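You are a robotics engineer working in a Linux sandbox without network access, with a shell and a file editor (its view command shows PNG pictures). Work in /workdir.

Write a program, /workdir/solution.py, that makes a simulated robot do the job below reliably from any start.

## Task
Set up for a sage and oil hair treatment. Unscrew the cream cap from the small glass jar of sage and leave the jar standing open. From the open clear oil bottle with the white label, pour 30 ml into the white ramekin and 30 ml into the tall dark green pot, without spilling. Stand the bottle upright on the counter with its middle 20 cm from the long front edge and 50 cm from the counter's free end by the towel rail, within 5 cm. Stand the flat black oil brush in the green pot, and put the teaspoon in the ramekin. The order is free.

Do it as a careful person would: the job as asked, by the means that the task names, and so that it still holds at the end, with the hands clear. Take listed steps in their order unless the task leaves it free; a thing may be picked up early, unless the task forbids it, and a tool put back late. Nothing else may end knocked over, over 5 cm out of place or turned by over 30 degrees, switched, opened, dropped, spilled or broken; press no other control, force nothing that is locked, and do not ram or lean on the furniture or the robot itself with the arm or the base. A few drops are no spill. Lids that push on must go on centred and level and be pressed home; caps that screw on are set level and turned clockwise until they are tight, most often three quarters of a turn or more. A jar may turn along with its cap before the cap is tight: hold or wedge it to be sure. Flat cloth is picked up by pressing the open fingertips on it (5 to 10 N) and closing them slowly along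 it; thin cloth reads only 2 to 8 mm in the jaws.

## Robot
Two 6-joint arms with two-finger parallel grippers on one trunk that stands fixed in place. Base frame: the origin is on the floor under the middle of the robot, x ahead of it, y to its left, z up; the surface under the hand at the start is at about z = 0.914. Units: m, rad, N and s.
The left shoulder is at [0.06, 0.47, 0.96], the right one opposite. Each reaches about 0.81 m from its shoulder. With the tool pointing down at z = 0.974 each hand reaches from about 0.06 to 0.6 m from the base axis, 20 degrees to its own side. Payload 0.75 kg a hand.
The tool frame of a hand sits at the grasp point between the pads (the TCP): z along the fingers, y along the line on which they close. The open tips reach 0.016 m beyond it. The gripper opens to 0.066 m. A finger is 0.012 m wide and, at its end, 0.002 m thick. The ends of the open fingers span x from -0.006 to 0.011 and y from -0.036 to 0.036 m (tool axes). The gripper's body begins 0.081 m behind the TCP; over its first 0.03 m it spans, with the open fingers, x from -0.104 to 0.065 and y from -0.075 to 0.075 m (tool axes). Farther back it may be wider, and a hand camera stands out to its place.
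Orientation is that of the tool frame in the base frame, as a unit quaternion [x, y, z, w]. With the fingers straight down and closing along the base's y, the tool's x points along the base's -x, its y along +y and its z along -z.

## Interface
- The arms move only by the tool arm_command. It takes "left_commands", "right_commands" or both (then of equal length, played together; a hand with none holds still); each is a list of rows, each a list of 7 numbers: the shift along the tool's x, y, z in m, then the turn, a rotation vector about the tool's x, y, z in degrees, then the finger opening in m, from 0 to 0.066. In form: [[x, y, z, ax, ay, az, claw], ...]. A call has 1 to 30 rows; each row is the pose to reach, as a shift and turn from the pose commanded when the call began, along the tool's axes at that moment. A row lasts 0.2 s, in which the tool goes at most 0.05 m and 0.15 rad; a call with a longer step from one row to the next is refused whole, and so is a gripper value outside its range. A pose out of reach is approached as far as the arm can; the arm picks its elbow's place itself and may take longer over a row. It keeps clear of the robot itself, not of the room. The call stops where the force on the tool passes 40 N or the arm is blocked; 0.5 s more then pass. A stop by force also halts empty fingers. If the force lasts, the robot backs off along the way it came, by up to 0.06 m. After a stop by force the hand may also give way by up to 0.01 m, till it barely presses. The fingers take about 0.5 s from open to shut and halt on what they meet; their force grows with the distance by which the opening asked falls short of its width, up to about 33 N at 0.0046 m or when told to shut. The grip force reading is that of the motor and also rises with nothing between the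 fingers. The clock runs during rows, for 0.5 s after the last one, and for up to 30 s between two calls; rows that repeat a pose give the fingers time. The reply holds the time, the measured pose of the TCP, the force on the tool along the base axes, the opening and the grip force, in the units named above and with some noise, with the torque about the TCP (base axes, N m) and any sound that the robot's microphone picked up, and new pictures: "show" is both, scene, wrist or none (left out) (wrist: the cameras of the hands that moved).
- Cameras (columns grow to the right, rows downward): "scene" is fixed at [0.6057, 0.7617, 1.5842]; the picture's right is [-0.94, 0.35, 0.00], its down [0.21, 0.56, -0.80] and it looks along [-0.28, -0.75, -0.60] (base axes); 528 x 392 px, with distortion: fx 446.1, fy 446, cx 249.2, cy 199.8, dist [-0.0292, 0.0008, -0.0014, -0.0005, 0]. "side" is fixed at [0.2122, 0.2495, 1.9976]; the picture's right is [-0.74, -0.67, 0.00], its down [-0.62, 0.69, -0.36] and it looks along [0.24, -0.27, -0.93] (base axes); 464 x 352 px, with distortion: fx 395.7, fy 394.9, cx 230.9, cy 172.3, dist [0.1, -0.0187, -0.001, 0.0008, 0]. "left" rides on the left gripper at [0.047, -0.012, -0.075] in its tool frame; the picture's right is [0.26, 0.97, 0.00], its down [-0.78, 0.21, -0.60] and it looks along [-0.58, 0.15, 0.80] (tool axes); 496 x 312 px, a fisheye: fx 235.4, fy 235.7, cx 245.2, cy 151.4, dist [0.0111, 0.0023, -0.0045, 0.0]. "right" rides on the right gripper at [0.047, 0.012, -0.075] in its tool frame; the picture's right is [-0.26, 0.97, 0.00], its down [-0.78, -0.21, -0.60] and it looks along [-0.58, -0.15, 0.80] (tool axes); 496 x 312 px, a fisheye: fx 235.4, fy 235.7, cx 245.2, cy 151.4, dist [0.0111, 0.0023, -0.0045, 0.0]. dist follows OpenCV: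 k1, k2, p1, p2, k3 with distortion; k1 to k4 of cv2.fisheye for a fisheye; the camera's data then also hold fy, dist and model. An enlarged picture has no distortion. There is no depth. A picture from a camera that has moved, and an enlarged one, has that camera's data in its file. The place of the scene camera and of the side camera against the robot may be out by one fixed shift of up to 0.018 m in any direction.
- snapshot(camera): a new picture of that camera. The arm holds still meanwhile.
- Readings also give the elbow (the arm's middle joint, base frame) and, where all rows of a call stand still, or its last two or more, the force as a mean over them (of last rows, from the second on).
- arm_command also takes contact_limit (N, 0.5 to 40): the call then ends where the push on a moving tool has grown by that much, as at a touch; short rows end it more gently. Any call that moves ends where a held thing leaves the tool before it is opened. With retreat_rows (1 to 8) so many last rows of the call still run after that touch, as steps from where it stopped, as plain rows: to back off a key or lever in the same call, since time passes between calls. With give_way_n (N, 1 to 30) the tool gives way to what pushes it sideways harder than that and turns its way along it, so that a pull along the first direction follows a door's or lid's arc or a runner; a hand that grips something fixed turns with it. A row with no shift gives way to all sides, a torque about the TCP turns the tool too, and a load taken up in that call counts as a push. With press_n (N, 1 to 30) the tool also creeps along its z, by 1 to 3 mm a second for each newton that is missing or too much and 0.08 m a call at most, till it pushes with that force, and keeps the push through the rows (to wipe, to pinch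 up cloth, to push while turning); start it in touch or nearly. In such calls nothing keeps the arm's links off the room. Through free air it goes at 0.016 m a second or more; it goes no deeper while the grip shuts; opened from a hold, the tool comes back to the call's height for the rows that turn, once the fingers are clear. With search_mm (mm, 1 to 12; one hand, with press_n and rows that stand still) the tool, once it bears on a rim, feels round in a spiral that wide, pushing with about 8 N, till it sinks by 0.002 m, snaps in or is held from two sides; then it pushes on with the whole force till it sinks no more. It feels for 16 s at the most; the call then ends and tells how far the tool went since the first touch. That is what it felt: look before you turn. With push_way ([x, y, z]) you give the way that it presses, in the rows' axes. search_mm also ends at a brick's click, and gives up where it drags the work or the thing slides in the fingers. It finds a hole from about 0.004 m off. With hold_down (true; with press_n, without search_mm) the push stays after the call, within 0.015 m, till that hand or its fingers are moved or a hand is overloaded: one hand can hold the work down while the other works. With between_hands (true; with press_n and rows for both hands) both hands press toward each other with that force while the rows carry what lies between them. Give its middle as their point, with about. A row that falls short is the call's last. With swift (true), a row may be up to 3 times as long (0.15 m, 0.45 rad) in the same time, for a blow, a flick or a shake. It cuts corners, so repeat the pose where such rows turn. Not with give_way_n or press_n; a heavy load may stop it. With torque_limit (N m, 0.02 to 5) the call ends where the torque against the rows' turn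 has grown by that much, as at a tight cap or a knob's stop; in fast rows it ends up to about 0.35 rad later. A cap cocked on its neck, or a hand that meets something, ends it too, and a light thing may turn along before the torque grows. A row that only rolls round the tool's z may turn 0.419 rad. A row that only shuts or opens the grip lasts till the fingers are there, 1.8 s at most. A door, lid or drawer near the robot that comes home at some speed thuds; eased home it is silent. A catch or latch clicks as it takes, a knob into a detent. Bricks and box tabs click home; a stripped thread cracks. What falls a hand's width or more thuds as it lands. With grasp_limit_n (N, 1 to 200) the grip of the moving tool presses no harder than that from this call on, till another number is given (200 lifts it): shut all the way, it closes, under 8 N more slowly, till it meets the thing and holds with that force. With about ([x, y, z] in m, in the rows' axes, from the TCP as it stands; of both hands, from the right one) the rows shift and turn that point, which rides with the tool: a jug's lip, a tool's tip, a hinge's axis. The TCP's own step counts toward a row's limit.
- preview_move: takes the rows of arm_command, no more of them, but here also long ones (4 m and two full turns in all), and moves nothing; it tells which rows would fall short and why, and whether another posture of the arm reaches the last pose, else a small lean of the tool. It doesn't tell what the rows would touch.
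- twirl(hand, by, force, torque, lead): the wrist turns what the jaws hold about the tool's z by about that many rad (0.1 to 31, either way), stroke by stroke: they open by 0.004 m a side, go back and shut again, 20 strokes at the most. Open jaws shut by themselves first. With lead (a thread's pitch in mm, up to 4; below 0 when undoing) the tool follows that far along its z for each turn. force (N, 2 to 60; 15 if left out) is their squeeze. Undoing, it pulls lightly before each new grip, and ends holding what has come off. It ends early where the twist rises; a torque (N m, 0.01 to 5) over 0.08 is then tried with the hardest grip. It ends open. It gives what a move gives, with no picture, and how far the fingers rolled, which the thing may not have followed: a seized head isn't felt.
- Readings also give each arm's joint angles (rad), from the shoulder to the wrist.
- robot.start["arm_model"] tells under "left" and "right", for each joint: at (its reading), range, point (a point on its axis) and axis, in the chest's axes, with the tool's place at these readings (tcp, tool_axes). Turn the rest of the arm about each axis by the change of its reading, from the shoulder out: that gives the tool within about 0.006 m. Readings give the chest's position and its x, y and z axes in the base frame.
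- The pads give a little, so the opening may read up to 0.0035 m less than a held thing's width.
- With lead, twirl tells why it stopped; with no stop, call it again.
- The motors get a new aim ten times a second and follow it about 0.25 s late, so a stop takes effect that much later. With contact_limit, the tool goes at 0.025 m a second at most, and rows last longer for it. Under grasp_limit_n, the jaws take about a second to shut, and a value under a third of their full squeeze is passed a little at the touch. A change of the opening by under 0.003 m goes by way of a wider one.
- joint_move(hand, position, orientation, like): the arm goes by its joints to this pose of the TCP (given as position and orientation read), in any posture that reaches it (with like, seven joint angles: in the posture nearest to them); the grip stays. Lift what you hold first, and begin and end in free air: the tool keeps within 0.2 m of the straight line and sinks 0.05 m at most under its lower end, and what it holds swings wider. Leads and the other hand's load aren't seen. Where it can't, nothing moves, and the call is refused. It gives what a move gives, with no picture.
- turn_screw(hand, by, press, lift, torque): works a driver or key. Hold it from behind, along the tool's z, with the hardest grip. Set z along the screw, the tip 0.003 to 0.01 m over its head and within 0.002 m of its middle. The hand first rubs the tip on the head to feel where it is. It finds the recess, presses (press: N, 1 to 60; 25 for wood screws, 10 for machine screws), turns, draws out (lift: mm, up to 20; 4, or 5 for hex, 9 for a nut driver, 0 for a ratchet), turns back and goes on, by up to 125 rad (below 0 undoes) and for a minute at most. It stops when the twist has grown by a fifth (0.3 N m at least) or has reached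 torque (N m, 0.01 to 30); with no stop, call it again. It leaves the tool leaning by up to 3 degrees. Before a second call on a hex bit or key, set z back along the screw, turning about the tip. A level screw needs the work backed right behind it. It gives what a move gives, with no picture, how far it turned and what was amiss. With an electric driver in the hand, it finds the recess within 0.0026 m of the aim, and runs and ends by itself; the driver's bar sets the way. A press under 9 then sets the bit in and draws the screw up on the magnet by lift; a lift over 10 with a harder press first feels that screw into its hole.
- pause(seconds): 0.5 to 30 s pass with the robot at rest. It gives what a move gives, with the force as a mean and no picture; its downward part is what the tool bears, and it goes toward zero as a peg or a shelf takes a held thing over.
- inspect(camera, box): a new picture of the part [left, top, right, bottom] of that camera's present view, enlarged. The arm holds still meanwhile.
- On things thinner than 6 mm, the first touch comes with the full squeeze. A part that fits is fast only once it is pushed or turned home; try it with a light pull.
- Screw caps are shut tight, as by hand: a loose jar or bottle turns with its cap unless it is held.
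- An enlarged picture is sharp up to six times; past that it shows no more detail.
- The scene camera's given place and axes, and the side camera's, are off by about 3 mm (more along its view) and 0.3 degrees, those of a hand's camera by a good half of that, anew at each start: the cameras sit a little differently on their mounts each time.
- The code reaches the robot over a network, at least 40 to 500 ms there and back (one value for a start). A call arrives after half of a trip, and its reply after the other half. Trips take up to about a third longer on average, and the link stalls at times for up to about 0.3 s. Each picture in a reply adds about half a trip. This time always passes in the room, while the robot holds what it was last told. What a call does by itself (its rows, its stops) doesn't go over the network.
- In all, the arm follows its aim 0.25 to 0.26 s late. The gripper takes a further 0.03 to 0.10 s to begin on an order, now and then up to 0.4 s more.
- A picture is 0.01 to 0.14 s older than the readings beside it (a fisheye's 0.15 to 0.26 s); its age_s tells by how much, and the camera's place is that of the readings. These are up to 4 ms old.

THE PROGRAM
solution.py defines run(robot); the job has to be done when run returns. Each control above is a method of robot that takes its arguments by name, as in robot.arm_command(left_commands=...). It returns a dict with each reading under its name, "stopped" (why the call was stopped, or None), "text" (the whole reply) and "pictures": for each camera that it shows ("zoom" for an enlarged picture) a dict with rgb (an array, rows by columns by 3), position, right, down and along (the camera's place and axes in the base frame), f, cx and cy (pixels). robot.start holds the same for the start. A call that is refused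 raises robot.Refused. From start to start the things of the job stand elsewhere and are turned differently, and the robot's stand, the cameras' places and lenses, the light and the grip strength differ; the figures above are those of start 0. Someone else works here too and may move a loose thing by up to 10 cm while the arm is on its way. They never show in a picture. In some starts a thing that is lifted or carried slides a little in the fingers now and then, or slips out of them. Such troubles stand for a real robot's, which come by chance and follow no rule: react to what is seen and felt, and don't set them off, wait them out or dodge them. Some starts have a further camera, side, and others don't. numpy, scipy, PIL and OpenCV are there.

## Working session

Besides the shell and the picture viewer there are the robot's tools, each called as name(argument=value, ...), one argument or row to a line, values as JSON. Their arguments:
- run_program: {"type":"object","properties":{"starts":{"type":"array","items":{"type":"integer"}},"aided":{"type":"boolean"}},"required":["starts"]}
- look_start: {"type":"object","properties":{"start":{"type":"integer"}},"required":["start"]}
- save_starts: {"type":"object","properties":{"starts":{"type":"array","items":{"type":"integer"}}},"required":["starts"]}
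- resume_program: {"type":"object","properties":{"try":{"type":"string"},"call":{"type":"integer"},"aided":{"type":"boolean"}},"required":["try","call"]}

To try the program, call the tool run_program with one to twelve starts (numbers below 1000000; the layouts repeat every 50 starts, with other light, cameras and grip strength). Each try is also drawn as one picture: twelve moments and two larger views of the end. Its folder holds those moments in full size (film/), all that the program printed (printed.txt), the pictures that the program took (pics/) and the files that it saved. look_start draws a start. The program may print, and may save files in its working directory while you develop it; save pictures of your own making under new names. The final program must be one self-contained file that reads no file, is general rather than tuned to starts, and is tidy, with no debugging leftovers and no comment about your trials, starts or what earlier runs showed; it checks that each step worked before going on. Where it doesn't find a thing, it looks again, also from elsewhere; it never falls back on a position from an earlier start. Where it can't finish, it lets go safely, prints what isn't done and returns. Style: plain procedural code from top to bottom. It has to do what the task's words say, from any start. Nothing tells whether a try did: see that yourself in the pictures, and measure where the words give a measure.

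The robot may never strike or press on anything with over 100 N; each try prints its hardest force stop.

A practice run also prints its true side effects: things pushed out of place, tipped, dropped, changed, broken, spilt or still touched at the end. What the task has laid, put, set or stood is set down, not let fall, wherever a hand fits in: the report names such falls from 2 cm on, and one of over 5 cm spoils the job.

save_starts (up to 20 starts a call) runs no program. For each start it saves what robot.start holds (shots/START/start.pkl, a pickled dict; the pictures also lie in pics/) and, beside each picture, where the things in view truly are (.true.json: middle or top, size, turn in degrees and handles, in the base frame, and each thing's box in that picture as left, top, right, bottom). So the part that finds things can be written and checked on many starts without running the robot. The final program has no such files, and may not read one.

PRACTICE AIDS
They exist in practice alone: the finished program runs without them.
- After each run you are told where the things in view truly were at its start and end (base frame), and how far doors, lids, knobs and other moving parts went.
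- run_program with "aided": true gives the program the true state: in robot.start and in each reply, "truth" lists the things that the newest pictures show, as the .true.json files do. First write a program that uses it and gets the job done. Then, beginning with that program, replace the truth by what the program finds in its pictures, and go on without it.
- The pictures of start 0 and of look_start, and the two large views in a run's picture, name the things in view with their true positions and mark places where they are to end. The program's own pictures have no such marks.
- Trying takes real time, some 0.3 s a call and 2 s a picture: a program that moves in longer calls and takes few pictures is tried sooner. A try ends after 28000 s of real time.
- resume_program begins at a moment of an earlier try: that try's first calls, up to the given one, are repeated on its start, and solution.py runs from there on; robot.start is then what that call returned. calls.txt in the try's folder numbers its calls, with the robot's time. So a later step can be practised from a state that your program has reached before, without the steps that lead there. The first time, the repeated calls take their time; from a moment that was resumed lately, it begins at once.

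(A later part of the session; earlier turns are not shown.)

```bash
cd /workdir; cat src/g_task.py
```

```text
# ---------------------------------------------------------------- picking up and putting down

OPENING = {"bottle": OPEN, "jar": OPEN, "open jar": OPEN, "cap": OPEN, "brush": 0.034, "spoon": 0.03}
BACK_OFF = shift(0, 0, np.array([-0.07, -0.035, 0.0]))
CIRCLE = np.arange(24) * np.pi / 12


def handle_grasps(places):
    """Tool poses, in a flat thing's frame, with the fingertips on the counter at these places along its handle."""
    x, yaw, lean = combos(places, [0, np.pi], rad(np.arange(-48, 49, 12)))
    poses = shift(x, 0, 0.006 * np.abs(np.sin(lean)) - 0.001) @ aim(yaw, np.pi / 2 + lean) @ shift(0, 0, -0.016)
    return poses, 40 * np.abs(x - places[0]) + 0.3 * yaw + 2.5 * lean ** 2


# For each thing: tool poses in its frame, and their costs.
GRASPS = {
    "bottle": (np.r_[shift(0, 0, 0.05) @ aim(np.arange(36) * np.pi / 18, rad(22)) @ shift(0, 0, 0.006),
                     shift(0, 0, 0.078) @ aim(CIRCLE, rad(45)) @ shift(0, 0, 0.003)], np.repeat([0, 4], [36, 24])),
    "jar": (shift(0, 0, 0.093) @ aim(*combos(CIRCLE, rad([80, 65, 50]))), 0),
    "open jar": (shift(0, 0, 0.078) @ aim(*combos(CIRCLE, rad([80, 65, 50]))), 0),
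    "spoon": handle_grasps((-0.04, -0.054, -0.02, 0.005)),
    "brush": handle_grasps((-0.04, -0.06, -0.085, -0.005, 0.03)),
}


def reach(hand, plan, look, claw=None):
    """Goes to the start of the plan's cheapest option and looks, until what it sees leaves that option the best."""
    look_over()
    for looks in range(8):
        cost, q = plan()
        miss = np.nan_to_num(inv(tool_pose(hand)) @ tool_pose(hand, q[:, 0]) - np.eye(4), nan=1)
        here = (norm(miss[:, :3, 3], axis=1) < 0.018) & (norm(miss[:, :3, :3], axis=(1, 2)) < 0.2) & (looks > 0)
        best = (cost - 1.5 * looks * here).argmin()
        if np.isinf(cost[best]):
            raise GiveUp(f"the {hand} hand has no room or reach")
        if here[best]:
            return best, q[best]
        travel(hand, q[best, 0], claw)
        look()
    raise GiveUp("the things keep moving")


def rate_grasps(hand, name, poses, grasps, way_in=BACK_OFF):
    """The cost of each grasp (last axis) of the thing at each of the poses, and the postures."""
    tools = poses[..., None, :, :] @ grasps
    runs = np.concatenate([tools.reshape(-1, 1, 4, 4) @ way_in, shift(0, 0, 0.03) @ tools.reshape(-1, 1, 4, 4)], 1)
    cost, q = rate(hand, runs, OPENING[name], None, (name, "counter"))
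    return cost.reshape(tools.shape[:-2]), q


def grasp(hand, name, grasps, extra=lambda: 0, way_in=BACK_OFF):
    """Shuts the fingers on the thing with the best of the grasps. Gives the thing's pose in the tool frame."""
    def plan():
        cost, q = rate_grasps(hand, name, S.place[name], grasps, way_in)
        return cost + extra(), q

    best, _ = reach(hand, plan, lambda: look_at(name, hand), OPENING[name])
    target = S.place[name] @ grasps[best]
    glide(hand, target @ way_in[0], tolerance=0.005)
    glide(hand, target @ shift(0, 0, -0.018 if name in FLAT else -0.04))
    look_at(name, hand)
    moved = (S.place[name] @ grasps[best] - target)[:3, 3]
    if norm(moved) > 0.012:
        raise GiveUp(f"the {name} has been moved")
    target = shift(moved) @ target
    if name in FLAT:
        touch_down(hand, target)
    else:
        glide(hand, target @ shift(0, 0, -0.03), rounds=2)
        glide(hand, target, step=0.004, tolerance=0.003, rounds=1)
    short = (inv(tool_pose(hand)) @ target)[:3, 3] * [1, 0, 1]
    if not 0.5 * WIDTH[name] < fingers(hand, 0) < WIDTH[name] + 0.006:
        raise GiveUp(f"the fingers missed the {name}")
    return shift(short) @ inv(target) @ S.place[name]


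def lift(hand):
    glide(hand, shift(0, 0, 0.03) @ tool_pose(hand), step=0.005, tolerance=0.005)
    look_in_hand(hand)


def pick(hand, name, suits=lambda grips: 0):
    """Picks the thing up and lifts it a little. suits gives the cost of going on with each pose in the tool frame."""
    grasps, awkward = GRASPS[name]
    S.held[hand] = (name, grasp(hand, name, grasps, lambda: awkward + suits(inv(grasps))))
    S.origin.setdefault(name, S.place.pop(name))
    lift(hand)


def pick_cost(hand, name, poses, suits=lambda grips: 0):
    grasps, awkward = GRASPS[name]
    extra = awkward + suits(inv(grasps)) + np.zeros(len(grasps))
    usable = extra < 20
    return (rate_grasps(hand, name, poses, grasps[usable])[0] + extra[usable]).min(-1, initial=np.inf)


def rate_put(hand, load, targets, rise=0.03, touch=("counter",)):
    """The cost of lowering the load to each target from above and of drawing the open hand back."""
    tools = (targets @ inv(load[1]))[:, None]
    cost, q = rate_postures(hand, shift(0, 0, np.array([rise, rise / 2, 0])) @ tools, WIDTH[load[0]], load, touch)
    usable = np.isfinite(cost).any(0)
    cost[:, usable] += rate_postures(hand, tools[usable] @ BACK_OFF[::-1], OPENING[load[0]], None, touch)[0]
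    return cheaper(cost / 2, q)


def hover(hand, options, rise=0.03, into=None):
    """Brings the load over the best of the targets that options() gives with their costs. Gives the tool's pose for it."""
    def plan():
        targets, extra = options()
        cost, q = rate_put(hand, S.held[hand], targets, rise, ("counter", into))
        return cost + extra, q

    def look():
        picture = look_in_hand(hand)
        if into is None:
            look_over()
        else:
            check_place(into, [picture])

    best, _ = reach(hand, plan, look)
    target = options()[0][best] @ inv(S.held[hand][1])
    glide(hand, shift(0, 0, rise) @ target)
    return target


def let_go(hand, claw):
    """Opens the fingers and draws them straight back, as far as the arm allows."""
    fingers(hand, claw)
    for distance in (0.07, 0.05, 0.03):
        pose = tool_pose(hand) @ shift(0, 0, -distance)
        if within_limits(nearest(postures(hand, pose), joints(hand)), rad(1)):
            glide(hand, pose, tolerance=0.01)
            return


def release(hand):
    name, grip = S.held.pop(hand)
    pose = tool_pose(hand) @ grip
    if name in ROUND:
        pose = shift(*pose[:2, 3], COUNTER) @ spin(2, np.arctan2(pose[1, 0], pose[0, 0]))
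    S.place[name] = pose
    let_go(hand, OPENING[name])


def put_down(hand, options):
    touch_down(hand, hover(hand, options))
    release(hand)


def standing_on(spots):
    """Poses of a thing on each of the spots, turned every way."""
    return (shift(spots)[:, None] @ spin(2, CIRCLE)).reshape(-1, 4, 4)


def set_aside(hand, taker=None, suits=lambda grips: 0):
    """Sets the held thing down on a free spot close by; with a taker, so that this hand can pick it up well."""
    name = S.held[hand][0]
    x, y = combos(S.edge + np.arange(0.06, 0.26, 0.03), S.end - np.arange(0.08, 0.9, 0.03))
    spots = np.stack([x, y, np.full(len(x), COUNTER)], -1)
    spots = spots[room_clearance(spots[:, None] + 0.005 * UP, np.zeros(1), {"counter": 1}) > 0.035]
    if "jar" in S.origin:
        way_back = np.linspace(S.origin["jar"], S.place.get("open jar", S.origin["jar"]), 10)[:, :3, 3]
        spots = spots[norm(spots[:, None] - way_back, axis=-1).min(1) > 0.08]
    far = norm(spots - tool_pose(hand)[:3, 3], axis=1)
    for user in {hand, taker or hand}:
        far += 10 * np.maximum(0, norm(spots - SHOULDER[user], axis=1) - (0.55 if name in FLAT else 0.66))
    found, costs = np.zeros((0, 4, 4)), np.zeros(0)
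    for batch in np.array_split(np.argsort(far), 5):
        targets, cost = standing_on(spots[batch]), np.repeat(far[batch], len(CIRCLE))
        putting = rate_put(hand, S.held[hand], targets)[0]
        usable = (putting < 8) & (apply(targets, body_balls(name)[:, :3])[..., 0].min(1) > S.edge + 0.02)
        if taker and usable.any():
            cost[usable] += np.minimum(pick_cost(taker, name, targets[usable], suits), 30)
        found, costs = np.r_[found, targets[usable]], np.r_[costs, cost[usable]]
        if (cost + putting)[usable].min(initial=np.inf) < 3:
            break
    best = np.argsort(costs)[:150]
    if not np.isfinite(costs).any():
        raise GiveUp(f"there is no room to set the {name} down")
    put_down(hand, lambda: (found[best], costs[best]))


def fetch(hand, name, suits=lambda grips: 0):
    """Gets the thing into this hand in a way that suits, if need be by setting it down elsewhere first."""
    for _ in range(6):
        if S.held:
            holder = next(iter(S.held))
            if holder == hand and np.min(suits(S.held[hand][1][None])) < 9:
                return
            set_aside(holder, hand, suits)
            if holder != hand:
                park(holder)
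            continue
        need(name)
        cost = {taker: pick_cost(taker, name, S.place[name]) for taker in HANDS}
        if pick_cost(hand, name, S.place[name], suits) < min(cost.values()) + np.min(suits(inv(GRASPS[name][0]))) + 4:
            pick(hand, name, suits)
        else:
            pick(min(HANDS, key=lambda taker: cost[taker] + (taker != hand)), name)
    raise GiveUp(f"the {name} cannot be taken as needed")


# ---------------------------------------------------------------- the oil

PORTION, SHORTFALL = 30.0, 1.5
SPOUT = np.array([(0, 0, BOTTLE_TOP + 0.008)])


def pouring_cost(grips):
    """The hand's camera should see the label's marks and, through its gap, the oil.

    It has to look from below the oil's level, or the counter's far edge behind the glass would pass for that.
    """
    angle, unfit = np.degrees(window_angle(grips)), apply(inv(grips), [HAND_CAMERA])[..., 0, 2] > 0.042
    return 30 * unfit + S.label_known * np.interp(angle, [12, 20, 32, 45, 55, 75, 85, 92, 96], [11, 6, 3, 0.6, 0, 0, 1.5, 6, 11])


def look_at_oil(hand):
    """A picture of the held bottle. Gives up the step if the bottle no longer sits in the fingers as pouring needs."""
    picture = look_in_hand(hand)
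    if pouring_cost(S.held[hand][1]) > 10.5:
        raise GiveUp("the bottle has shifted in the fingers")
    return picture


def roll_for(tool, grip, tilt, side):
    """The roll of the wrist, to this side, that gives the bottle the tilt."""
    up, axis = tool[..., 2, :3], grip[:3, 2]
    along, across = up[..., :2] @ axis[:2], up[..., 1] * axis[0] - up[..., 0] * axis[1]
    swing = np.arccos(np.clip((np.cos(tilt) - up[..., 2] * axis[2]) / np.hypot(along, across), -1, 1))
    return np.arctan2(across, along) + side * swing


def pour_options(hand, name, grip, tilt):
    """Places beside the vessel from which a roll of the wrist alone brings the bottle's mouth over it.

    Each option comes in with the bottle upright (postures 0 and 1), levels the fingers (2) and rolls. The more level
    they are, the less the bottle's tilt changes if it swings between them.
    """
    turn, side, lift, back = combos(rad(np.arange(-70, 71, 10)), [-1, 1], [0.0, 0.01, 0.02, 0.03], rad([0, 6, 11, 16]))
    vessel = S.place[name][:3, 3]
    ahead = inv(grip)[:3, 2]
    upright, level = [spin(2, heading(hand, vessel) + turn) @ spin(1, -pitch) @ spin(2, -np.arctan2(ahead[1], ahead[0]))
                      @ inv(grip) for pitch in (0 * back, back)]
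    roll = roll_for(level, grip, tilt, side)
    lip = apply(level @ spin(2, roll) @ grip, SPOUT)[:, 0]
    upright[:, :3, 3] = level[:, :3, 3] = level[:, :3, 3] + vessel + np.outer(HEIGHT[name] + 0.036 + lift, UP) - lip
    runs = np.concatenate([upright[:, None] @ shift(0, 0, np.array([-0.06, 0.0])),
                           level[:, None] @ spin(2, np.outer(roll, np.linspace(0, 1.03, 7)))], 1)
    cost, q = rate(hand, runs, WIDTH["bottle"], ("bottle", grip))
    return cost + 100 * lift + 30 * level[:, 2, 2] ** 2, q


def pouring_hand(name):
    """The hand that pours into the vessel with the most ease; the one that has the bottle keeps it if it can."""
    def cost(hand):
        grip = S.held[hand][1] if hand in S.held and pouring_cost(S.held[hand][1]) < 9 else inv(GRASPS["bottle"][0][0])
        tilt = tilt_for(PORTION) if S.oil else rad(86)
        return pour_options(hand, name, grip, tilt)[0].min() + 3 * (hand != next(iter(S.held), "right"))

    return min(HANDS, key=cost)


def mouth_miss(hand, name, side):
    """How far from the vessel's middle a roll of the wrist would bring the oil down."""
    tool, grip = tool_pose(hand), S.held[hand][1]
    tipped = tool @ spin(2, roll_for(tool, grip, tilt_for(10), side)) @ grip
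    return norm((apply(tipped, SPOUT)[0] - S.place[name][:3, 3])[:2])


def tip(hand, amount, side):
    """Rolls the bottle over until about this amount has run out, and back. Gives its tilt and the time it had it.

    If the jaws tell that the bottle shifts on the way, it goes back at once and gives neither.
    """
    start, gap = joints(hand)[5], S.reply[hand + "_finger_gap"]
    for short, speed in ((rad(9), 35), (0, 9)):
        roll_to(hand, joints(hand)[5] + roll_for(tool_pose(hand), S.held[hand][1], tilt_for(amount) - short, side), speed)
        if abs(S.reply[hand + "_finger_gap"] - gap) > 0.00035:
            roll_to(hand, start)
            return None, None
    tilt, times = np.arccos((tool_pose(hand) @ S.held[hand][1])[2, 2]), np.arange(0.5, 8, 0.1)
    seconds = times[np.abs(outflow(tilt + S.tilt_error, times) - amount).argmin()]
    call("pause", seconds=float(seconds))
    roll_to(hand, start)
    return tilt, seconds


def gauge(hand, upright, least, most):
    """Takes the tool to the pose that has the bottle upright, lets the oil come to rest and reads how much is left."""
    glide(hand, upright, tolerance=0.004)
    call("pause", seconds=2.0)
    read_oil(hand, look_at_oil(hand), least, most)


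def pour_some(hand, name, amount, side, upright):
    """Pours about this amount, reads from the level how much it was and learns from that."""
    S.filling, before = name, S.oil
    tilt, seconds = tip(hand, amount, side)
    if tilt is None:
        gauge(hand, upright, before - amount - 8, before + 3)
        return
    errors = S.tilt_error + rad(np.linspace(-2, 2, 201))
    amounts = outflow(tilt + errors, seconds)
    gauge(hand, upright, before - amounts[-1] - 2, before - amounts[0] + 2)
    gone = before - S.oil
    S.tilt_error = errors[np.argmin(((amounts - gone) / (0.8 + 0.08 * gone)) ** 2 + ((errors - errors[100]) / rad(0.3)) ** 2)]


def pour(name):
    """Pours the portion in ever smaller goes."""
    def look():
        check_place(name, [look_at_oil(hand)])

    if S.poured[name] > PORTION - SHORTFALL:
        return
    need(name)
    hand = pouring_hand(name)
    fetch(hand, "bottle", pouring_cost)
    side = None
    for _ in range(16):
        missing = PORTION - S.poured[name]
        if side is None or mouth_miss(hand, name, side) > 0.008:
            tilt = tilt_for(missing) if S.oil else rad(86)
            _, q = reach(hand, lambda: pour_options(hand, name, S.held[hand][1], tilt), look)
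            side, (upright, level) = np.sign(q[-1, 5] - q[2, 5]), tool_pose(hand, q[1:3])
            gauge(hand, upright, *((S.oil - (35 if S.filling else 6), S.oil + 6) if S.oil else (95, 145)))
        else:
            pour_some(hand, name, 0.6 * (missing + 1), side, upright)
        if S.poured[name] > PORTION - SHORTFALL:
            return
        glide(hand, level, tolerance=0.002)
        look()
    raise GiveUp("the oil does not run as it should")


def bottle_goal():
    return np.array([S.edge + 0.2, S.end - 0.5, COUNTER])


def near_goal(goal, turns):
    """Poses of a thing at and round its goal, turned by these angles, and their costs."""
    x, y, turn = combos(np.arange(-2, 3) * 0.0125, np.arange(-2, 3) * 0.0125, turns)
    off = np.hypot(x, y)
    return (shift(x, y, 0) @ goal @ spin(2, turn))[off < 0.03], (off[off < 0.03] / 0.012) ** 2


def stand_bottle():
    targets, cost = near_goal(shift(bottle_goal()), CIRCLE)
    for _ in range(3):
        if "bottle" in S.place:
            check_place("bottle")
            if norm(S.place["bottle"][:3, 3] - bottle_goal()) < 0.037:
                return
        hand = next(iter(S.held), "right")
        if hand == "left" and (rate_put(hand, S.held[hand], targets)[0] + cost).min() > 5:
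            hand = "right"
        fetch(hand, "bottle")
        put_down(hand, lambda: (targets, cost))
        park(hand)
    raise GiveUp("the bottle does not stay at its place")


# ---------------------------------------------------------------- the spoon and the brush

def spoon_targets():
    """The bowl on the ramekin's floor near the far wall and the handle just over the rim, with each pose's cost."""
    yaw, roll = combos(np.arange(18) * np.pi / 9, rad([0, -20, 20, -38, 38, -55, 55]))
    bowl = shift(S.place["ramekin"][:3, 3]) @ spin(2, yaw) @ shift(0.008, 0, 0.024)
    return bowl @ spin(1, rad(30)) @ spin(0, roll) @ shift(-0.046, 0, -0.009), 2.5 * roll ** 2


def brush_targets():
    """The bristles on the pot's floor and the handle leaning toward the rim, with each pose's cost."""
    yaw, lean = combos(np.arange(24) * np.pi / 12, [1, -1])
    foot = shift(S.place["pot"][:3, 3]) @ spin(2, yaw) @ shift(0.007 * lean, 0, 0.012)
    return foot @ spin(1, np.pi / 2 - lean * rad(11)) @ shift(-0.1, 0, -0.004), 0.3 * (lean < 0)


def put_costs(hand, name, targets, rise=0.03, into=None):
    """The function that gives, for poses of the thing in the tool frame, the cost of putting it on the best target."""
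    poses, extra = targets
    touch = ("counter", into, name)
    return lambda grips: (np.array([(rate_put(hand, (name, grip), poses, rise, touch)[0] + extra).min() for grip in grips])
                          + (name == "brush") * sight_cost(grips))


def enters_pot(hand, pose):
    """Tells whether the brush's bristles are seen over the pot's opening, and again inside it after a first dip."""
    for dip in (0.0, 0.035):
        glide(hand, shift(0, 0, -dip) @ pose, step=0.006, tolerance=0.003)
        seen = see_bristles(hand, hand_picture(hand))
        end = apply(tool_pose(hand) @ S.held[hand][1], [(BRUSH_END, 0, 0.005)])[0]
        if not seen or norm((end - S.place["pot"][:3, 3])[:2]) > 0.016 + 0.2 * dip:
            glide(hand, pose, tolerance=0.005)
            return False
    return True


def put_into(hand, vessel, targets, rise):
    for _ in range(3):
        target = hover(hand, targets, rise, vessel)
        if vessel != "pot" or enters_pot(hand, shift(0, 0, rise) @ target):
            break
    else:
        raise GiveUp("the brush does not find the pot's opening")
    glide(hand, shift(0, 0, 0.012) @ target, rounds=3)
    glide(hand, target, step=0.004, rounds=0)
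    pressed = tool_pose(hand)[2, 3] - target[2, 3] - 0.003
    if pressed > 0.002:
        glide(hand, shift(0, 0, pressed) @ tool_pose(hand), rounds=0)
    release(hand)


def stow(name, vessel, targets, rise):
    """Puts the spoon in the ramekin or the brush in the pot. If it is nowhere on the counter, it may be in there."""
    need(vessel)
    if name not in S.stowed and (name in S.place or search(name)):
        suits = {hand: put_costs(hand, name, targets(), rise, vessel) for hand in HANDS}
        hand = min(HANDS, key=lambda hand: min(pick_cost(hand, name, S.place[name], suits[hand]),
                                               5 + suits[hand](inv(GRASPS[name][0])).min()))
        fetch(hand, name, suits[hand])
        put_into(hand, vessel, targets, rise)
        S.stowed.add(name)
        park(hand)
    pictures = close_ups(S.place[vessel])
    track(vessel, pictures)
    pose, clearness = leaning_in(name, vessel, pictures)
    if clearness < LEANING_CLEAR[name] + 0.18:
        pictures += look_down_on(S.place[vessel])
        pose, clearness = leaning_in(name, vessel, pictures)
        fallen = find(name, pictures, S.place[vessel], CLEAR[name] + 0.15)
        if fallen is not None:
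            S.place[name] = fallen
            S.stowed.discard(name)
        if fallen is not None or clearness < LEANING_CLEAR[name]:
            raise GiveUp(f"the {name} is not seen in the {vessel}")
    S.place[name] = pose
    S.stowed.add(name)


# ---------------------------------------------------------------- the jar

JAR_HOLDS = shift(0, 0, 0.04) @ aim(np.arange(72) * np.pi / 36, 0) @ shift(0, 0, 0.004)
CAP_GRASPS = shift(0, 0, 0.101) @ aim(CIRCLE, np.pi / 2)
CAP_WAY_IN = shift(0, 0, np.array([-0.04, 0.0]))


def rate_workplace(poses):
    """The cost of holding the jar level from beyond the counter's edge with the left hand, and of turning its cap."""
    return (rate_grasps("left", "jar", poses, JAR_HOLDS)[0].min(-1)
            + rate_grasps("right", "jar", poses, CAP_GRASPS, CAP_WAY_IN)[0].min(-1))


def unscrew():
    """The right hand turns the cap stroke by stroke and tries to lift it, until it comes and the jar stays."""
    def rise():
        return tool_pose("right")[2, 3] - tool_pose("left")[2, 3]

    seat, hold = (S.place["jar"] @ CAP_GRASPS[0])[:3, 3], tool_pose("left")
    for _ in range(4):
        fingers("right", OPEN)
        roll_to("right", HIGHEST[5] - rad(7), 40)
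        back = -tool_pose("right")[:2, 0]
        glide("right", shift(seat) @ aim(np.arctan2(back[1], back[0]), np.pi / 2), step=0.004, rounds=3)
        if fingers("right", 0) < WIDTH["cap"] - 0.008:
            raise GiveUp("the fingers missed the cap")
        roll_to("right", LOWEST[5] + rad(7), 30)
        before = rise()
        glide("right", shift(0, 0, 0.025) @ tool_pose("right"), step=0.002, rounds=0)
        if rise() - before > 0.016 and S.reply["right_finger_gap"] > WIDTH["cap"] - 0.008:
            glide("left", hold, step=0.003, tolerance=0.003, rounds=1)
            return
    raise GiveUp("the cap does not come off")


def take_cap_off():
    """The right hand stands the jar at the front edge, the left holds it there and the right unscrews the cap."""
    def options():
        x, y = combos(S.edge + np.array([0.036, 0.046]), np.arange(-0.26, 0.12, 0.02))
        spots = np.stack([x, y, np.full(len(x), COUNTER)], -1)
        return standing_on(spots), np.repeat(rate_workplace(shift(spots)) - 60 * (x - x[0]), len(CIRCLE))

    need("jar")
    if not S.loosened and rate_workplace(S.place["jar"]) > 8:
        pick("right", "jar")
        put_down("right", options)
    grasp("left", "jar", JAR_HOLDS)
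    grasp("right", "jar", CAP_GRASPS, way_in=CAP_WAY_IN)
    S.loosened = True
    unscrew()
    S.opened = True
    S.held["right"] = ("cap", inv(CAP_GRASPS[0]) @ shift(0, 0, JAR_TOP - CAP_HEIGHT))
    S.place["open jar"] = S.place.pop("jar")
    glide("right", shift(0, 0, 0.015) @ tool_pose("right"), step=0.004, rounds=0)
    let_go("left", OPEN)
    park("left")
    set_aside("right")
    park("right")


def open_jar():
    """Takes the cap off, unless it lies on the counter or the jar is seen without it."""
    if S.opened and "cap" not in S.place:
        need("open jar")
        if refit("jar", close_ups(S.place["open jar"]), S.place["open jar"])[1] > CLEAR["jar"] + 0.2:
            S.opened, S.place["jar"] = False, S.place.pop("open jar")
    if not S.opened:
        take_cap_off()
    if "cap" in S.place:
        check_place("cap")


def return_jar():
    """Stands the open jar where it stood, turned as it was."""
    if not S.opened:
        raise GiveUp("its cap is still on")
    for _ in range(3):
        need("open jar")
        check_place("open jar")
        if "jar" not in S.origin or norm(S.place["open jar"][:3, 3] - S.origin["jar"][:3, 3]) < 0.035:
            return
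        targets = near_goal(S.origin["jar"], rad([0, -10, 10]))
        pick("right", "open jar", put_costs("right", "open jar", targets))
        put_down("right", lambda: targets)
        park("right")
    raise GiveUp("the jar does not stay at its place")


# ---------------------------------------------------------------- the job

def recover():
    """Sets down what the hands hold and draws them back."""
    for hand in HANDS[::-1]:
        for first in (True, False, False):
            try:
                if hand in S.held:
                    if first:
                        lift(hand)
                    set_aside(hand)
                elif tool_pose(hand)[2, 3] < COUNTER + 0.12:
                    let_go(hand, min(OPEN, S.reply[hand + "_finger_gap"] + 0.025))
                park(hand)
                break
            except S.troubles as reason:
                print(f"The {hand} hand cannot be drawn back: {reason}.")


def attempt(text, step, *arguments, tries=5):
    """Tries a step a few times, with a fresh look at everything if it keeps failing. Tells whether it worked."""
    for failures in range(tries):
        try:
            if failures in (2, 4) and S.place:
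                look_again()
            step(*arguments)
            return True
        except S.troubles as reason:
            print(f"While trying to {text}: {reason}.")
            recover()
    return False


def run(robot):
    vars(S).update(robot=robot, reply=robot.start,
                   troubles=(GiveUp, robot.Refused, ArithmeticError, LookupError, ValueError, cv2.error),
                   command={}, pull={}, claw={hand: OPEN for hand in HANDS}, map_placed=False,
                   error={hand: np.zeros(9) for hand in HANDS}, sightings={hand: [] for hand in HANDS},
                   place={}, held={}, lost={}, origin={}, stowed=set(), loosened=False, opened=False,
                   label_known=False, oil=None, filling=None, tilt_error=0.0, poured=dict.fromkeys(VESSELS, 0.0))
    for hand in HANDS:
        restart_command(hand)
        S.pull[hand] *= 0
    if not attempt("survey the counter", survey):
        print("Not done: the whole job.")
        return
    for name in THINGS:
        attempt(f"find the {name}", need, name, tries=1)
    vessels = sorted(VESSELS, key=lambda name: S.place[name][1, 3] if name in S.place else 1)
    steps = [(f"pour 30 ml into the {name}", pour, name) for name in vessels] + [
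        ("stand the bottle at its place", stand_bottle),
        ("put the teaspoon in the ramekin", stow, "spoon", "ramekin", spoon_targets, 0.05),
        ("unscrew the jar's cap", open_jar),
        ("put the jar back", return_jar),
        ("stand the brush in the pot", stow, "brush", "pot", brush_targets, 0.105)]
    for step in steps:
        attempt(*step)
    # A step that is done only checks its result, so this round is the final look.
    undone = [step[0] for step in steps if not attempt(*step, tries=2)]
    recover()
    amounts = ", ".join(f"{S.poured[name]:.1f} ml into the {name}" for name in VESSELS)
    print(f"Poured, by the level in the bottle: {amounts}.")
    print("Not done: " + "; ".join(undone) + "." if undone else "All done.")
```

```bash
cd /workdir; cat src/a_geom.py src/b_move.py
```

```text
"""Sets up a sage and oil hair treatment with two arms.

The fixed cameras map the counter's wood grain, and each hand's camera calibrates its arm on that map. The things are
found by their outlines and measured anew before every grasp. The oil is poured in small goes and measured by its level
in the bottle. The jar is held by one hand while the other unscrews it. Each step checks its result and is tried again
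if it fails; run(), at the end of the file, lists the steps.

Poses are 4 x 4 matrices in the base frame, or arrays of them. Units are m, rad, s and ml.
"""
from types import SimpleNamespace

import cv2
import numpy as np
from scipy.optimize import least_squares
from scipy.sparse.csgraph import dijkstra
from scipy.spatial.transform import Rotation

S = SimpleNamespace()  # all that is known of the robot and the room; run() starts it afresh
HANDS = ("right", "left")
OTHER = {"right": "left", "left": "right"}
VESSELS = ("ramekin", "pot")
COUNTER = 0.914
OPEN = 0.066
UP = np.array([0.0, 0.0, 1.0])


class GiveUp(Exception):
    """A step cannot be finished."""


# ---------------------------------------------------------------- geometry

def spin(axis, angle):
    """Poses that turn by the given angles about the x (0), y (1) or z (2) axis."""
    angle = np.asarray(angle, float)
    out = np.zeros(angle.shape + (4, 4))
    i, j = (axis + 1) % 3, (axis + 2) % 3
    out[..., axis, axis] = out[..., 3, 3] = 1
    out[..., i, i] = out[..., j, j] = np.cos(angle)
    out[..., j, i] = np.sin(angle)
    out[..., i, j] = -np.sin(angle)
    return out


def shift(x, y=None, z=None):
    vector = np.asarray(x, float) if y is None else np.stack(np.broadcast_arrays(x, y, z), -1)
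    out = np.zeros(vector.shape[:-1] + (4, 4)) + np.eye(4)
    out[..., :3, 3] = vector
    return out


def twist(vector):
    """The pose with this shift (first three numbers) and rotation vector (last three)."""
    out = shift(vector[:3])
    out[:3, :3] = Rotation.from_rotvec(vector[3:]).as_matrix()
    return out


def untwist(pose):
    return np.r_[pose[:3, 3], Rotation.from_matrix(pose[:3, :3]).as_rotvec()]


def apply(pose, points):
    return np.asarray(points) @ np.swapaxes(pose[..., :3, :3], -1, -2) + pose[..., None, :3, 3]


def combos(*values):
    return [v.ravel() for v in np.meshgrid(*values, indexing="ij")]


def in_parts(function, array, size=100000):
    """The function's values for a large array, worked out part by part to spare memory."""
    return np.concatenate([function(part) for part in np.array_split(array, 1 + array.size // size)])


def wrap(angle):
    return (angle + np.pi) % (2 * np.pi) - np.pi


inv = np.linalg.inv
norm = np.linalg.norm
rad = np.radians
LEVEL_TOOL = spin(1, np.pi / 2)
PADS, HAND_CAMERA = shift(0, 0, 0.012), np.array([0.047, 0, -0.075])


def aim(yaw, pitch, roll=0.0):
    """Tool orientation: heading, pitch below the horizon and roll about the fingers."""
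    return spin(2, yaw) @ spin(1, pitch) @ spin(0, roll) @ LEVEL_TOOL


# ---------------------------------------------------------------- arm model

SHOULDER = {"left": np.array([0.06, 0.47, 0.96]), "right": np.array([0.06, -0.47, 0.96])}
JOINT_SIGN = {"left": np.array([-1, 1, 1, -1, 1, -1]), "right": np.ones(6)}
UPPER_ARM, FOREARM, HAND_LENGTH = (0.0596, 0.0, 0.3), 0.3, 0.1997
LOWEST = np.array([-3.05, -1.81, 0.04, -3.05, -1.83, -3.05])
HIGHEST = np.array([3.05, 1.22, 3.10, 3.05, 2.19, 3.05])
READY = rad([0, -35, 100, 0, 100, 0])


def links(origin, q):
    """Poses of the elbow, the wrist and the tool at the joint angles q."""
    q = np.asarray(q)
    elbow = shift(origin) @ spin(2, q[..., 0]) @ spin(1, q[..., 1]) @ shift(UPPER_ARM)
    wrist = elbow @ spin(1, q[..., 2] - np.pi / 2) @ shift(FOREARM, 0, 0) @ spin(0, q[..., 3])
    tool = wrist @ spin(1, q[..., 4]) @ spin(0, q[..., 5]) @ shift(HAND_LENGTH, 0, 0) @ LEVEL_TOOL
    return elbow, wrist, tool


def solve_links(origin, pose):
    """Both wrist postures (first axis) that give the tool poses; NaN where out of reach."""
    w = pose[..., :3, 3] - HAND_LENGTH * pose[..., :3, 2] - origin
    a, b, d = norm(UPPER_ARM), FOREARM, norm(w, axis=-1)
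    with np.errstate(invalid="ignore"):
        rise = np.arctan2(w[..., 2], norm(w[..., :2], axis=-1)) + np.arccos((a * a + d * d - b * b) / (2 * a * d))
        dip = np.pi - np.arccos((a * a + b * b - d * d) / (2 * a * b)) - rise
    q1 = np.arctan2(w[..., 1], w[..., 0])
    q2 = np.pi / 2 - rise - np.arctan2(UPPER_ARM[0], UPPER_ARM[2])
    rest = spin(1, -dip) @ spin(2, -q1) @ pose @ LEVEL_TOOL.T
    bend = np.arccos(np.clip(rest[..., 0, 0], -1, 1))
    return np.stack([np.stack([q1, q2, dip - q2 + np.pi / 2, np.arctan2(s * rest[..., 1, 0], -s * rest[..., 2, 0]),
                               s * bend, np.arctan2(s * rest[..., 0, 1], s * rest[..., 0, 2])], -1) for s in (1, -1)])


def joints(hand):
    return np.array(S.reply[hand + "_joint angles"])[[0, 1, 3, 4, 5, 6]] * JOINT_SIGN[hand]


def read_pose(hand):
    pose = shift(S.reply[hand + "_position"])
    pose[:3, :3] = Rotation.from_quat(S.reply[hand + "_orientation"]).as_matrix()
    return pose


def true_links(hand, q):
    """Where the links truly are at the readings q, by the calibration."""
    error = S.error[hand]
    return links(SHOULDER[hand] + error[6:], q + error[:6])


def tool_pose(hand, q=None):
    return true_links(hand, joints(hand) if q is None else q)[2]


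def postures(hand, pose):
    """The readings, for both wrist postures, at which the tool truly has these poses."""
    error = S.error[hand]
    return solve_links(SHOULDER[hand] + error[6:], pose) - error[:6]


def nearest(options, like):
    return options[np.nan_to_num(np.abs(options - like).sum(-1), nan=99).argmin()]


def within_limits(q, margin=rad(5)):
    return ((q > LOWEST + margin) & (q < HIGHEST - margin)).all(-1) & (q[..., 2] > rad(20) + margin)


def strain(q):
    """How awkward postures are: stretched, close to a joint's end or with a straight wrist."""
    near_end = np.maximum(0, 1 - np.minimum(q - LOWEST, HIGHEST - q) / rad(25))
    stretched = np.maximum(0, (rad(50) - q[..., 2]) / rad(20))
    straight = np.maximum(0, 1 - np.abs(q[..., 4]) / rad(22))
    cost = (near_end ** 2).sum(-1) + stretched ** 2 + 2 * straight ** 2 + 0.2 * np.maximum(0, np.abs(q[..., 3]) - 1.6)
    return np.where(within_limits(q), cost, np.inf)


# ---------------------------------------------------------------- room to move

BODY_BALLS = np.array([(x, y, -0.088, 0.019) for x in (-0.007, 0.007) for y in np.linspace(-0.062, 0.062, 6)]
                      + [(0.052, y, -0.082, 0.014) for y in (-0.012, 0.012)]
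                      + [(x, y, z, 0.017) for x, z in ((-0.098, -0.11), (-0.075, -0.123)) for y in (-0.009, 0.009)]
                      + [(0.005, 0, -0.11, 0.028), (-0.025, 0, -0.115, 0.026), (-0.05, 0, -0.125, 0.018),
                         (0, 0, -0.16, 0.038), (0, 0, -0.2, 0.038)])
FOREARM_BALLS = np.array([(-d, 0, 0.005, 0.042) for d in (0.05, 0.1, 0.16, 0.23, 0.3)])
UPPER_ARM_BALLS = np.array([(0, 0, 0, 0.068), (-0.05, 0, 0, 0.068)] + [(-0.06, 0, -0.04 * k, 0.045) for k in range(1, 9)])


def finger_balls(gap):
    """Balls (x, y, z, radius in the tool frame) that cover the fingers."""
    stations = ((0.014, 0.002, 0.0, 0.002), (0.002, 0.005, 0.001, 0.004), (-0.012, 0.008, 0.002, 0.007),
                (-0.03, 0.013, 0.003, 0.011), (-0.05, 0.019, 0.005, 0.013), (-0.068, 0.009, 0.005, 0.013))
    return np.array([(0.001 + x, side * (gap / 2 + inner + radius), z, radius) for side in (-1, 1)
                     for z, half_width, inner, radius in stations for x in (-half_width, half_width)])


def arm_balls(hand, q, gap, load=None):
    """Centres and radii of the balls that cover the forearm, the hand and its load (name, pose in the tool)."""
    _, wrist, tool = true_links(hand, q)
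    balls = np.vstack([BODY_BALLS, finger_balls(gap)] + ([placed_balls(*load)] if load else []))
    centres = np.concatenate([apply(wrist, FOREARM_BALLS[:, :3]), apply(tool, balls[:, :3])], -2)
    return centres, np.r_[FOREARM_BALLS[:, 3], balls[:, 3]]


def room_clearance(centres, radii, excused):
    """The least distance of the balls from the counter, the things on it and the clutter at its back.

    `excused` tells, for a thing or the counter, which of the balls may touch it.
    """
    x, y, z = np.moveaxis(centres - COUNTER * UP, -1, 0)
    free = np.minimum(np.minimum(S.edge + 0.43 - x, np.maximum(S.edge + 0.31 - x, z - 0.04)), z + 0.04)
    free = np.minimum(free, np.maximum(z, np.maximum(S.edge - x, y - S.end)) + excused.get("counter", 0))
    for name in S.place:
        for px, py, radius, top in posts(name):
            side, over = np.hypot(x - px, y - py) - radius, z - top
            distance = np.hypot(np.maximum(side, 0), np.maximum(over, 0)) + np.minimum(np.maximum(side, over), 0)
            free = np.minimum(free, distance + excused.get(name, 0))
    return (free - radii).min(-1)


def clearance(hand, q, gap, load=None, touch=()):
    """The room round the arm at the readings q. Its load may touch what `touch` names; its fingers too, but no vessel."""
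    centres, radii = arm_balls(hand, q, gap, load)
    past_body = np.arange(len(radii)) - len(FOREARM_BALLS) - len(BODY_BALLS)
    free = room_clearance(centres, radii, {name: past_body >= (name in VESSELS) * len(finger_balls(gap)) for name in touch})
    others, other_radii = arm_balls(OTHER[hand], joints(OTHER[hand]), OPEN)
    for other, radius in zip(others[::3], other_radii[::3]):
        free = np.minimum(free, (norm(centres - other, axis=-1) - radii).min(-1) - radius - 0.015)
    return free


def rate_postures(hand, poses, gap, load=None, touch=()):
    """The cost of each option, which is a run of tool poses, in both wrist postures, and the readings for them."""
    q = postures(hand, poses)
    cost = strain(q).max(-1) + 4 * np.maximum(0, np.abs(np.diff(q, axis=-2)).max((-1, -2), initial=0) - 0.6)
    cost += 0.05 * np.abs(q[..., 0, :] - joints(hand)).sum(-1)
    usable = cost < 10
    room = in_parts(lambda runs: clearance(hand, runs, gap, load, touch).min(-1), q[usable], 6000)
    cost[usable] += np.where(room > 0.002, (np.maximum(0, 0.025 - room) / 0.01) ** 2, np.inf)
    cost[~usable] = np.inf
    return cost, q


def cheaper(cost, q):
    return cost.min(0), np.where((cost[0] <= cost[1])[:, None, None], q[0], q[1])


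def rate(*arguments):
    return cheaper(*rate_postures(*arguments))


def between(qa, qb, step=0.04):
    """Postures from qa to qb. While the wrist passes through straight, the other joints rest."""
    corners = [qa, qb]
    if qa[4] * qb[4] < 0:
        middle = qa + (qb - qa) * qa[4] / (qa[4] - qb[4])
        corners[1:1] = [middle + np.eye(6)[4] * np.clip(q[4], -0.25, 0.25) for q in (qa, qb)]
    return np.vstack([np.linspace(a, b, int(np.abs(b - a) @ [1, 1, 1, 0.5, 0.5, 0.3] / step) + 2)
                      for a, b in zip(corners, corners[1:])])


def find_route(hand, start, goal, gap, load=None, margin=0.025):
    """Joint waypoints from start to goal that keep clear of the room and keep a round load nearly upright."""
    upright = load[1][:3, 2] if load and load[0] in ROUND else None
    ends = np.array([start, goal])
    end_poses = tool_pose(hand, ends)
    end_room = clearance(hand, ends, gap, load)

    def fits(q):
        poses = tool_pose(hand, q)
        away = norm(poses[:, None, :3, 3] - end_poses[:, :3, 3], axis=-1)
        need = np.minimum(margin, (end_room - 0.003 + 0.15 * away).min(-1))
        good = (clearance(hand, q, gap, load) > need) & (q[:, 2] > min(rad(32), ends[:, 2].min()) - 0.01)
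        if upright is not None:
            good &= poses[:, 2, :3] @ upright > min(np.cos(rad(30)), (end_poses[:, 2, :3] @ upright).min() - 0.05)
        return good

    if fits(between(start, goal)).all():
        return [goal]
    random = np.random.default_rng(0)
    for count, spread in ((150, 0.04), (300, 0.07), (600, 0.1)):
        mix = np.clip(random.uniform(-0.3, 1.3, (count, 1)), 0, 1)
        poses = tool_pose(hand, start + (mix if upright is None else mix.round()) * (goal - start))
        places = end_poses[0, :3, 3] + mix * (end_poses[1, :3, 3] - end_poses[0, :3, 3])
        places += random.normal(0, spread, (count, 3)) * [1, 1, 0] + random.uniform(0, 3 * spread, (count, 1)) * UP
        poses = spin(2, random.normal(0, 8 * spread, count)) @ poses @ spin(1, random.normal(0, 0.15, count))
        poses[:, :3, 3] = places
        nodes = postures(hand, poses).reshape(-1, 6)
        nodes = nodes[within_limits(nodes) & (np.abs(nodes[:, 4]) > 0.25)]
        nodes = np.vstack([ends, nodes[fits(nodes)]])
        cost = norm((nodes[:, None] - nodes) * [1, 1, 1, 0.4, 0.5, 0.25], axis=-1) + 0.08
        checked = set()
        for _ in range(3 * count):
            lengths, before = dijkstra(cost, indices=0, return_predecessors=True)
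            if np.isinf(lengths[1]):
                break
            route = [1]
            while route[0]:
                route.insert(0, before[route[0]])
            for a, b in zip(route, route[1:]):
                if (a, b) not in checked and not fits(between(nodes[a], nodes[b])).all():
                    cost[a, b] = cost[b, a] = np.inf
                    break
                checked.add((a, b))
            else:
                return list(nodes[route[1:]])
    return None


def straight(hand, q, pose, step=0.006):
    """Joint waypoints that take the tool from the readings q along a straight line to the pose."""
    first = tool_pose(hand, q)
    change = untwist(inv(first) @ pose)
    count = int(max(norm(change[:3]) / step, norm(change[3:]) / (8 * step))) + 1
    path = []
    for k in range(1, count + 1):
        q = nearest(postures(hand, first @ twist(change * k / count)), q)
        if not within_limits(q, 0):
            raise GiveUp("a straight move is out of reach")
        path.append(q)
    return path


# ---------------------------------------------------------------- moving

DEAD_BAND = rad([0.1, 0.8, 0.45, 0.05, 0.15, 0.1])


def call(control, **arguments):
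    reply = getattr(S.robot, control)(**arguments)
    if "left_position" in reply:
        S.reply = reply
    return reply


def sag(q):
    """How far the joints rest from their command under the arm's own weight."""
    elbow, wrist, _ = links(np.zeros(3), q)
    reach = norm(elbow[:2, 3]) * np.sign(q[1] + 0.2) + 0.9 * norm(wrist[:2, 3])
    return rad([0, 1.9 * reach, 0.1, 0, 0.4 * np.cos(q[1] + q[2] + q[4] - np.pi / 2), 0])


def restart_command(hand):
    """The robot has made the measured pose its commanded one."""
    S.command[hand] = joints(hand)
    S.pull[hand] = np.clip(sag(joints(hand)) / DEAD_BAND, -1, 1)


def send(hand, commands, claw, **options):
    """Sends joint commands as tool rows. Tells whether they all ran as asked."""
    S.claw[hand] = claw
    poses = [links(SHOULDER[hand], S.command[hand])[2]]
    rows = []
    for command in commands:
        last = rows[-1] if rows else S.command[hand]
        change = untwist(inv(poses[-1]) @ links(SHOULDER[hand], command)[2])
        for part in np.linspace(last, command, int(max(norm(change[:3]) / 0.042, norm(change[3:]) / 0.125)) + 2)[1:]:
            rows.append(part)
            poses.append(links(SHOULDER[hand], part)[2])
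    for first in range(0, len(rows), 30):
        steps = [untwist(inv(poses[first]) @ pose) for pose in poses[first + 1:first + 31]]
        for last, step in zip(steps, steps[1:]):
            if last[3:] @ step[3:] < -1:
                step[3:] *= 1 - 2 * np.pi / norm(step[3:])
        table = [[*map(float, step[:3]), *map(float, np.degrees(step[3:])), float(claw)] for step in steps]
        reply = call("arm_command", **{hand + "_commands": table}, **options)
        if reply["stopped"] or "out of reach" in reply["text"]:
            restart_command(hand)
            return False
        S.command[hand] = rows[first + len(steps) - 1]
    return True


def follow(hand, path, claw=None, **options):
    """Leads the joints through the readings in path, making up for their sag and friction."""
    here = joints(hand)
    lead = S.command[hand] - here + sag(here) - S.pull[hand] * DEAD_BAND
    commands = []
    for q in [here] * (len(path) > 1) + list(path):
        step = (path[0] if q is here else q) - here
        S.pull[hand] = np.where(np.abs(step) > rad(0.03), np.sign(step), S.pull[hand])
        commands.append(q + lead - sag(q) + S.pull[hand] * DEAD_BAND)
        here = q
    return send(hand, commands, S.claw[hand] if claw is None else claw, **options)


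def settle(hand, goal, tolerance=0.0012, rounds=6):
    """Corrects the joints until the tool is where the readings `goal` put it."""
    for _ in range(rounds):
        here = joints(hand)
        miss = untwist(inv(tool_pose(hand, goal)) @ tool_pose(hand))
        if norm(miss[:3]) < tolerance and norm(miss[3:]) < 6 * tolerance:
            return True
        wanted = np.where(np.abs(goal - here) > tolerance * np.array([1, 1, 1.3, 2.5, 2.5, 2.5]), goal, here)
        follow(hand, [wanted])
        stuck = (wanted != here) & (np.abs(joints(hand) - here) < 0.3 * np.abs(wanted - here))
        S.pull[hand] = S.pull[hand] * np.where(stuck, 0.7, 1)
    return norm(untwist(inv(tool_pose(hand, goal)) @ tool_pose(hand))[:3]) < 4 * tolerance


def paced(hand, start, route, speed):
    """The route as one posture per row, at about this tool speed and eased at its ends."""
    fine = np.vstack([between(a, b, 0.01) for a, b in zip([start] + route, route)])
    poses = tool_pose(hand, fine)
    turns = norm(np.diff(poses[:, :3, :3], axis=0), axis=(1, 2)) / np.sqrt(2)
    effort = np.maximum.reduce([norm(np.diff(poses[:, :3, 3], axis=0), axis=1), 0.3 * turns,
                                0.2 * np.abs(np.diff(fine, axis=0)).max(1)])
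    along = np.r_[0, np.cumsum(effort + 1e-9)]
    count = int(along[-1] / (0.2 * speed)) + 3
    pace = np.minimum(np.minimum(np.arange(1, count + 1), np.arange(count, 0, -1)), 3)
    marks = along[-1] * np.cumsum(pace) / pace.sum()
    return list(np.stack([np.interp(marks, along, column) for column in fine.T], -1))


def travel(hand, goal, claw=None, tolerance=0.004):
    """Takes the arm through free space to the readings `goal`. With a load, a stop ends it, to let the caller look."""
    gap = S.reply[hand + "_finger_gap"] if claw is None else claw
    load = S.held.get(hand)
    for attempt in range(4):
        route = find_route(hand, joints(hand), goal, gap, load)
        if route is None:
            raise GiveUp(f"the {hand} arm finds no free way")
        done = follow(hand, paced(hand, joints(hand), route, (0.13 if load else 0.18) / (1 + attempt)), claw)
        check_grip(hand)
        if done:
            settle(hand, goal, tolerance)
        if load or (done and np.abs(joints(hand) - goal).max() < rad(6)):
            return
    raise GiveUp(f"the {hand} arm is held up")


def glide(hand, pose, step=0.008, tolerance=0.0015, rounds=6):
    """Moves the tool in a straight line to the pose."""
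    for _ in range(3):
        path = straight(hand, joints(hand), pose, step)
        done = follow(hand, path)
        check_grip(hand)
        if done:
            return settle(hand, path[-1], tolerance, rounds)
    return False


def touch_down(hand, pose):
    """Lowers the tool from just above the pose in small steps, until something bears it."""
    glide(hand, shift(0, 0, 0.01) @ pose, step=0.004, rounds=3)
    stalls = 0
    for _ in range(12):
        before = tool_pose(hand)
        follow(hand, straight(hand, joints(hand), shift(0, 0, -0.003) @ before))
        height = tool_pose(hand)[2, 3]
        stalls = stalls + 1 if before[2, 3] - height < 0.001 else 0
        if stalls > 2 or (stalls and S.reply[hand + "_contact_force"][2] > 11) or height < pose[2, 3] - 0.012:
            return


def roll_to(hand, angle, speed=35):
    """Turns the last joint alone to this reading, at so many degrees a second."""
    for _ in range(3):
        here = joints(hand)
        steps = np.linspace(0, angle - here[5], int(abs(angle - here[5]) / rad(speed) / 0.2) + 2)[1:]
        done = follow(hand, list(here + np.outer(steps, np.eye(6)[5])))
        check_grip(hand)
        if done:
            return


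def fingers(hand, claw):
    for _ in range(3):
        if send(hand, [S.command[hand]] * 2, claw):
            break
    return S.reply[hand + "_finger_gap"]


def by_neck(grips):
    return (inv(grips) @ PADS)[..., 2, 3] > NECK - 0.015


def check_grip(hand):
    """Gives up the step if the jaws tell that the load has slipped out, or the bottle down to its neck."""
    if hand in S.held:
        name, grip = S.held[hand]
        gap = S.reply[hand + "_finger_gap"]
        if gap < 0.35 * WIDTH[name] - 0.0012:
            S.lost[name] = tool_pose(hand) @ S.held.pop(hand)[1]
            raise GiveUp(f"the {name} slipped out of the fingers")
        if name == "bottle" and gap < 0.75 * WIDTH[name] and not by_neck(grip):
            S.held[hand] = (name, grip @ shift(0, 0, (inv(grip) @ PADS)[2, 3] - NECK))
            raise GiveUp("the bottle slid down to its neck")
```

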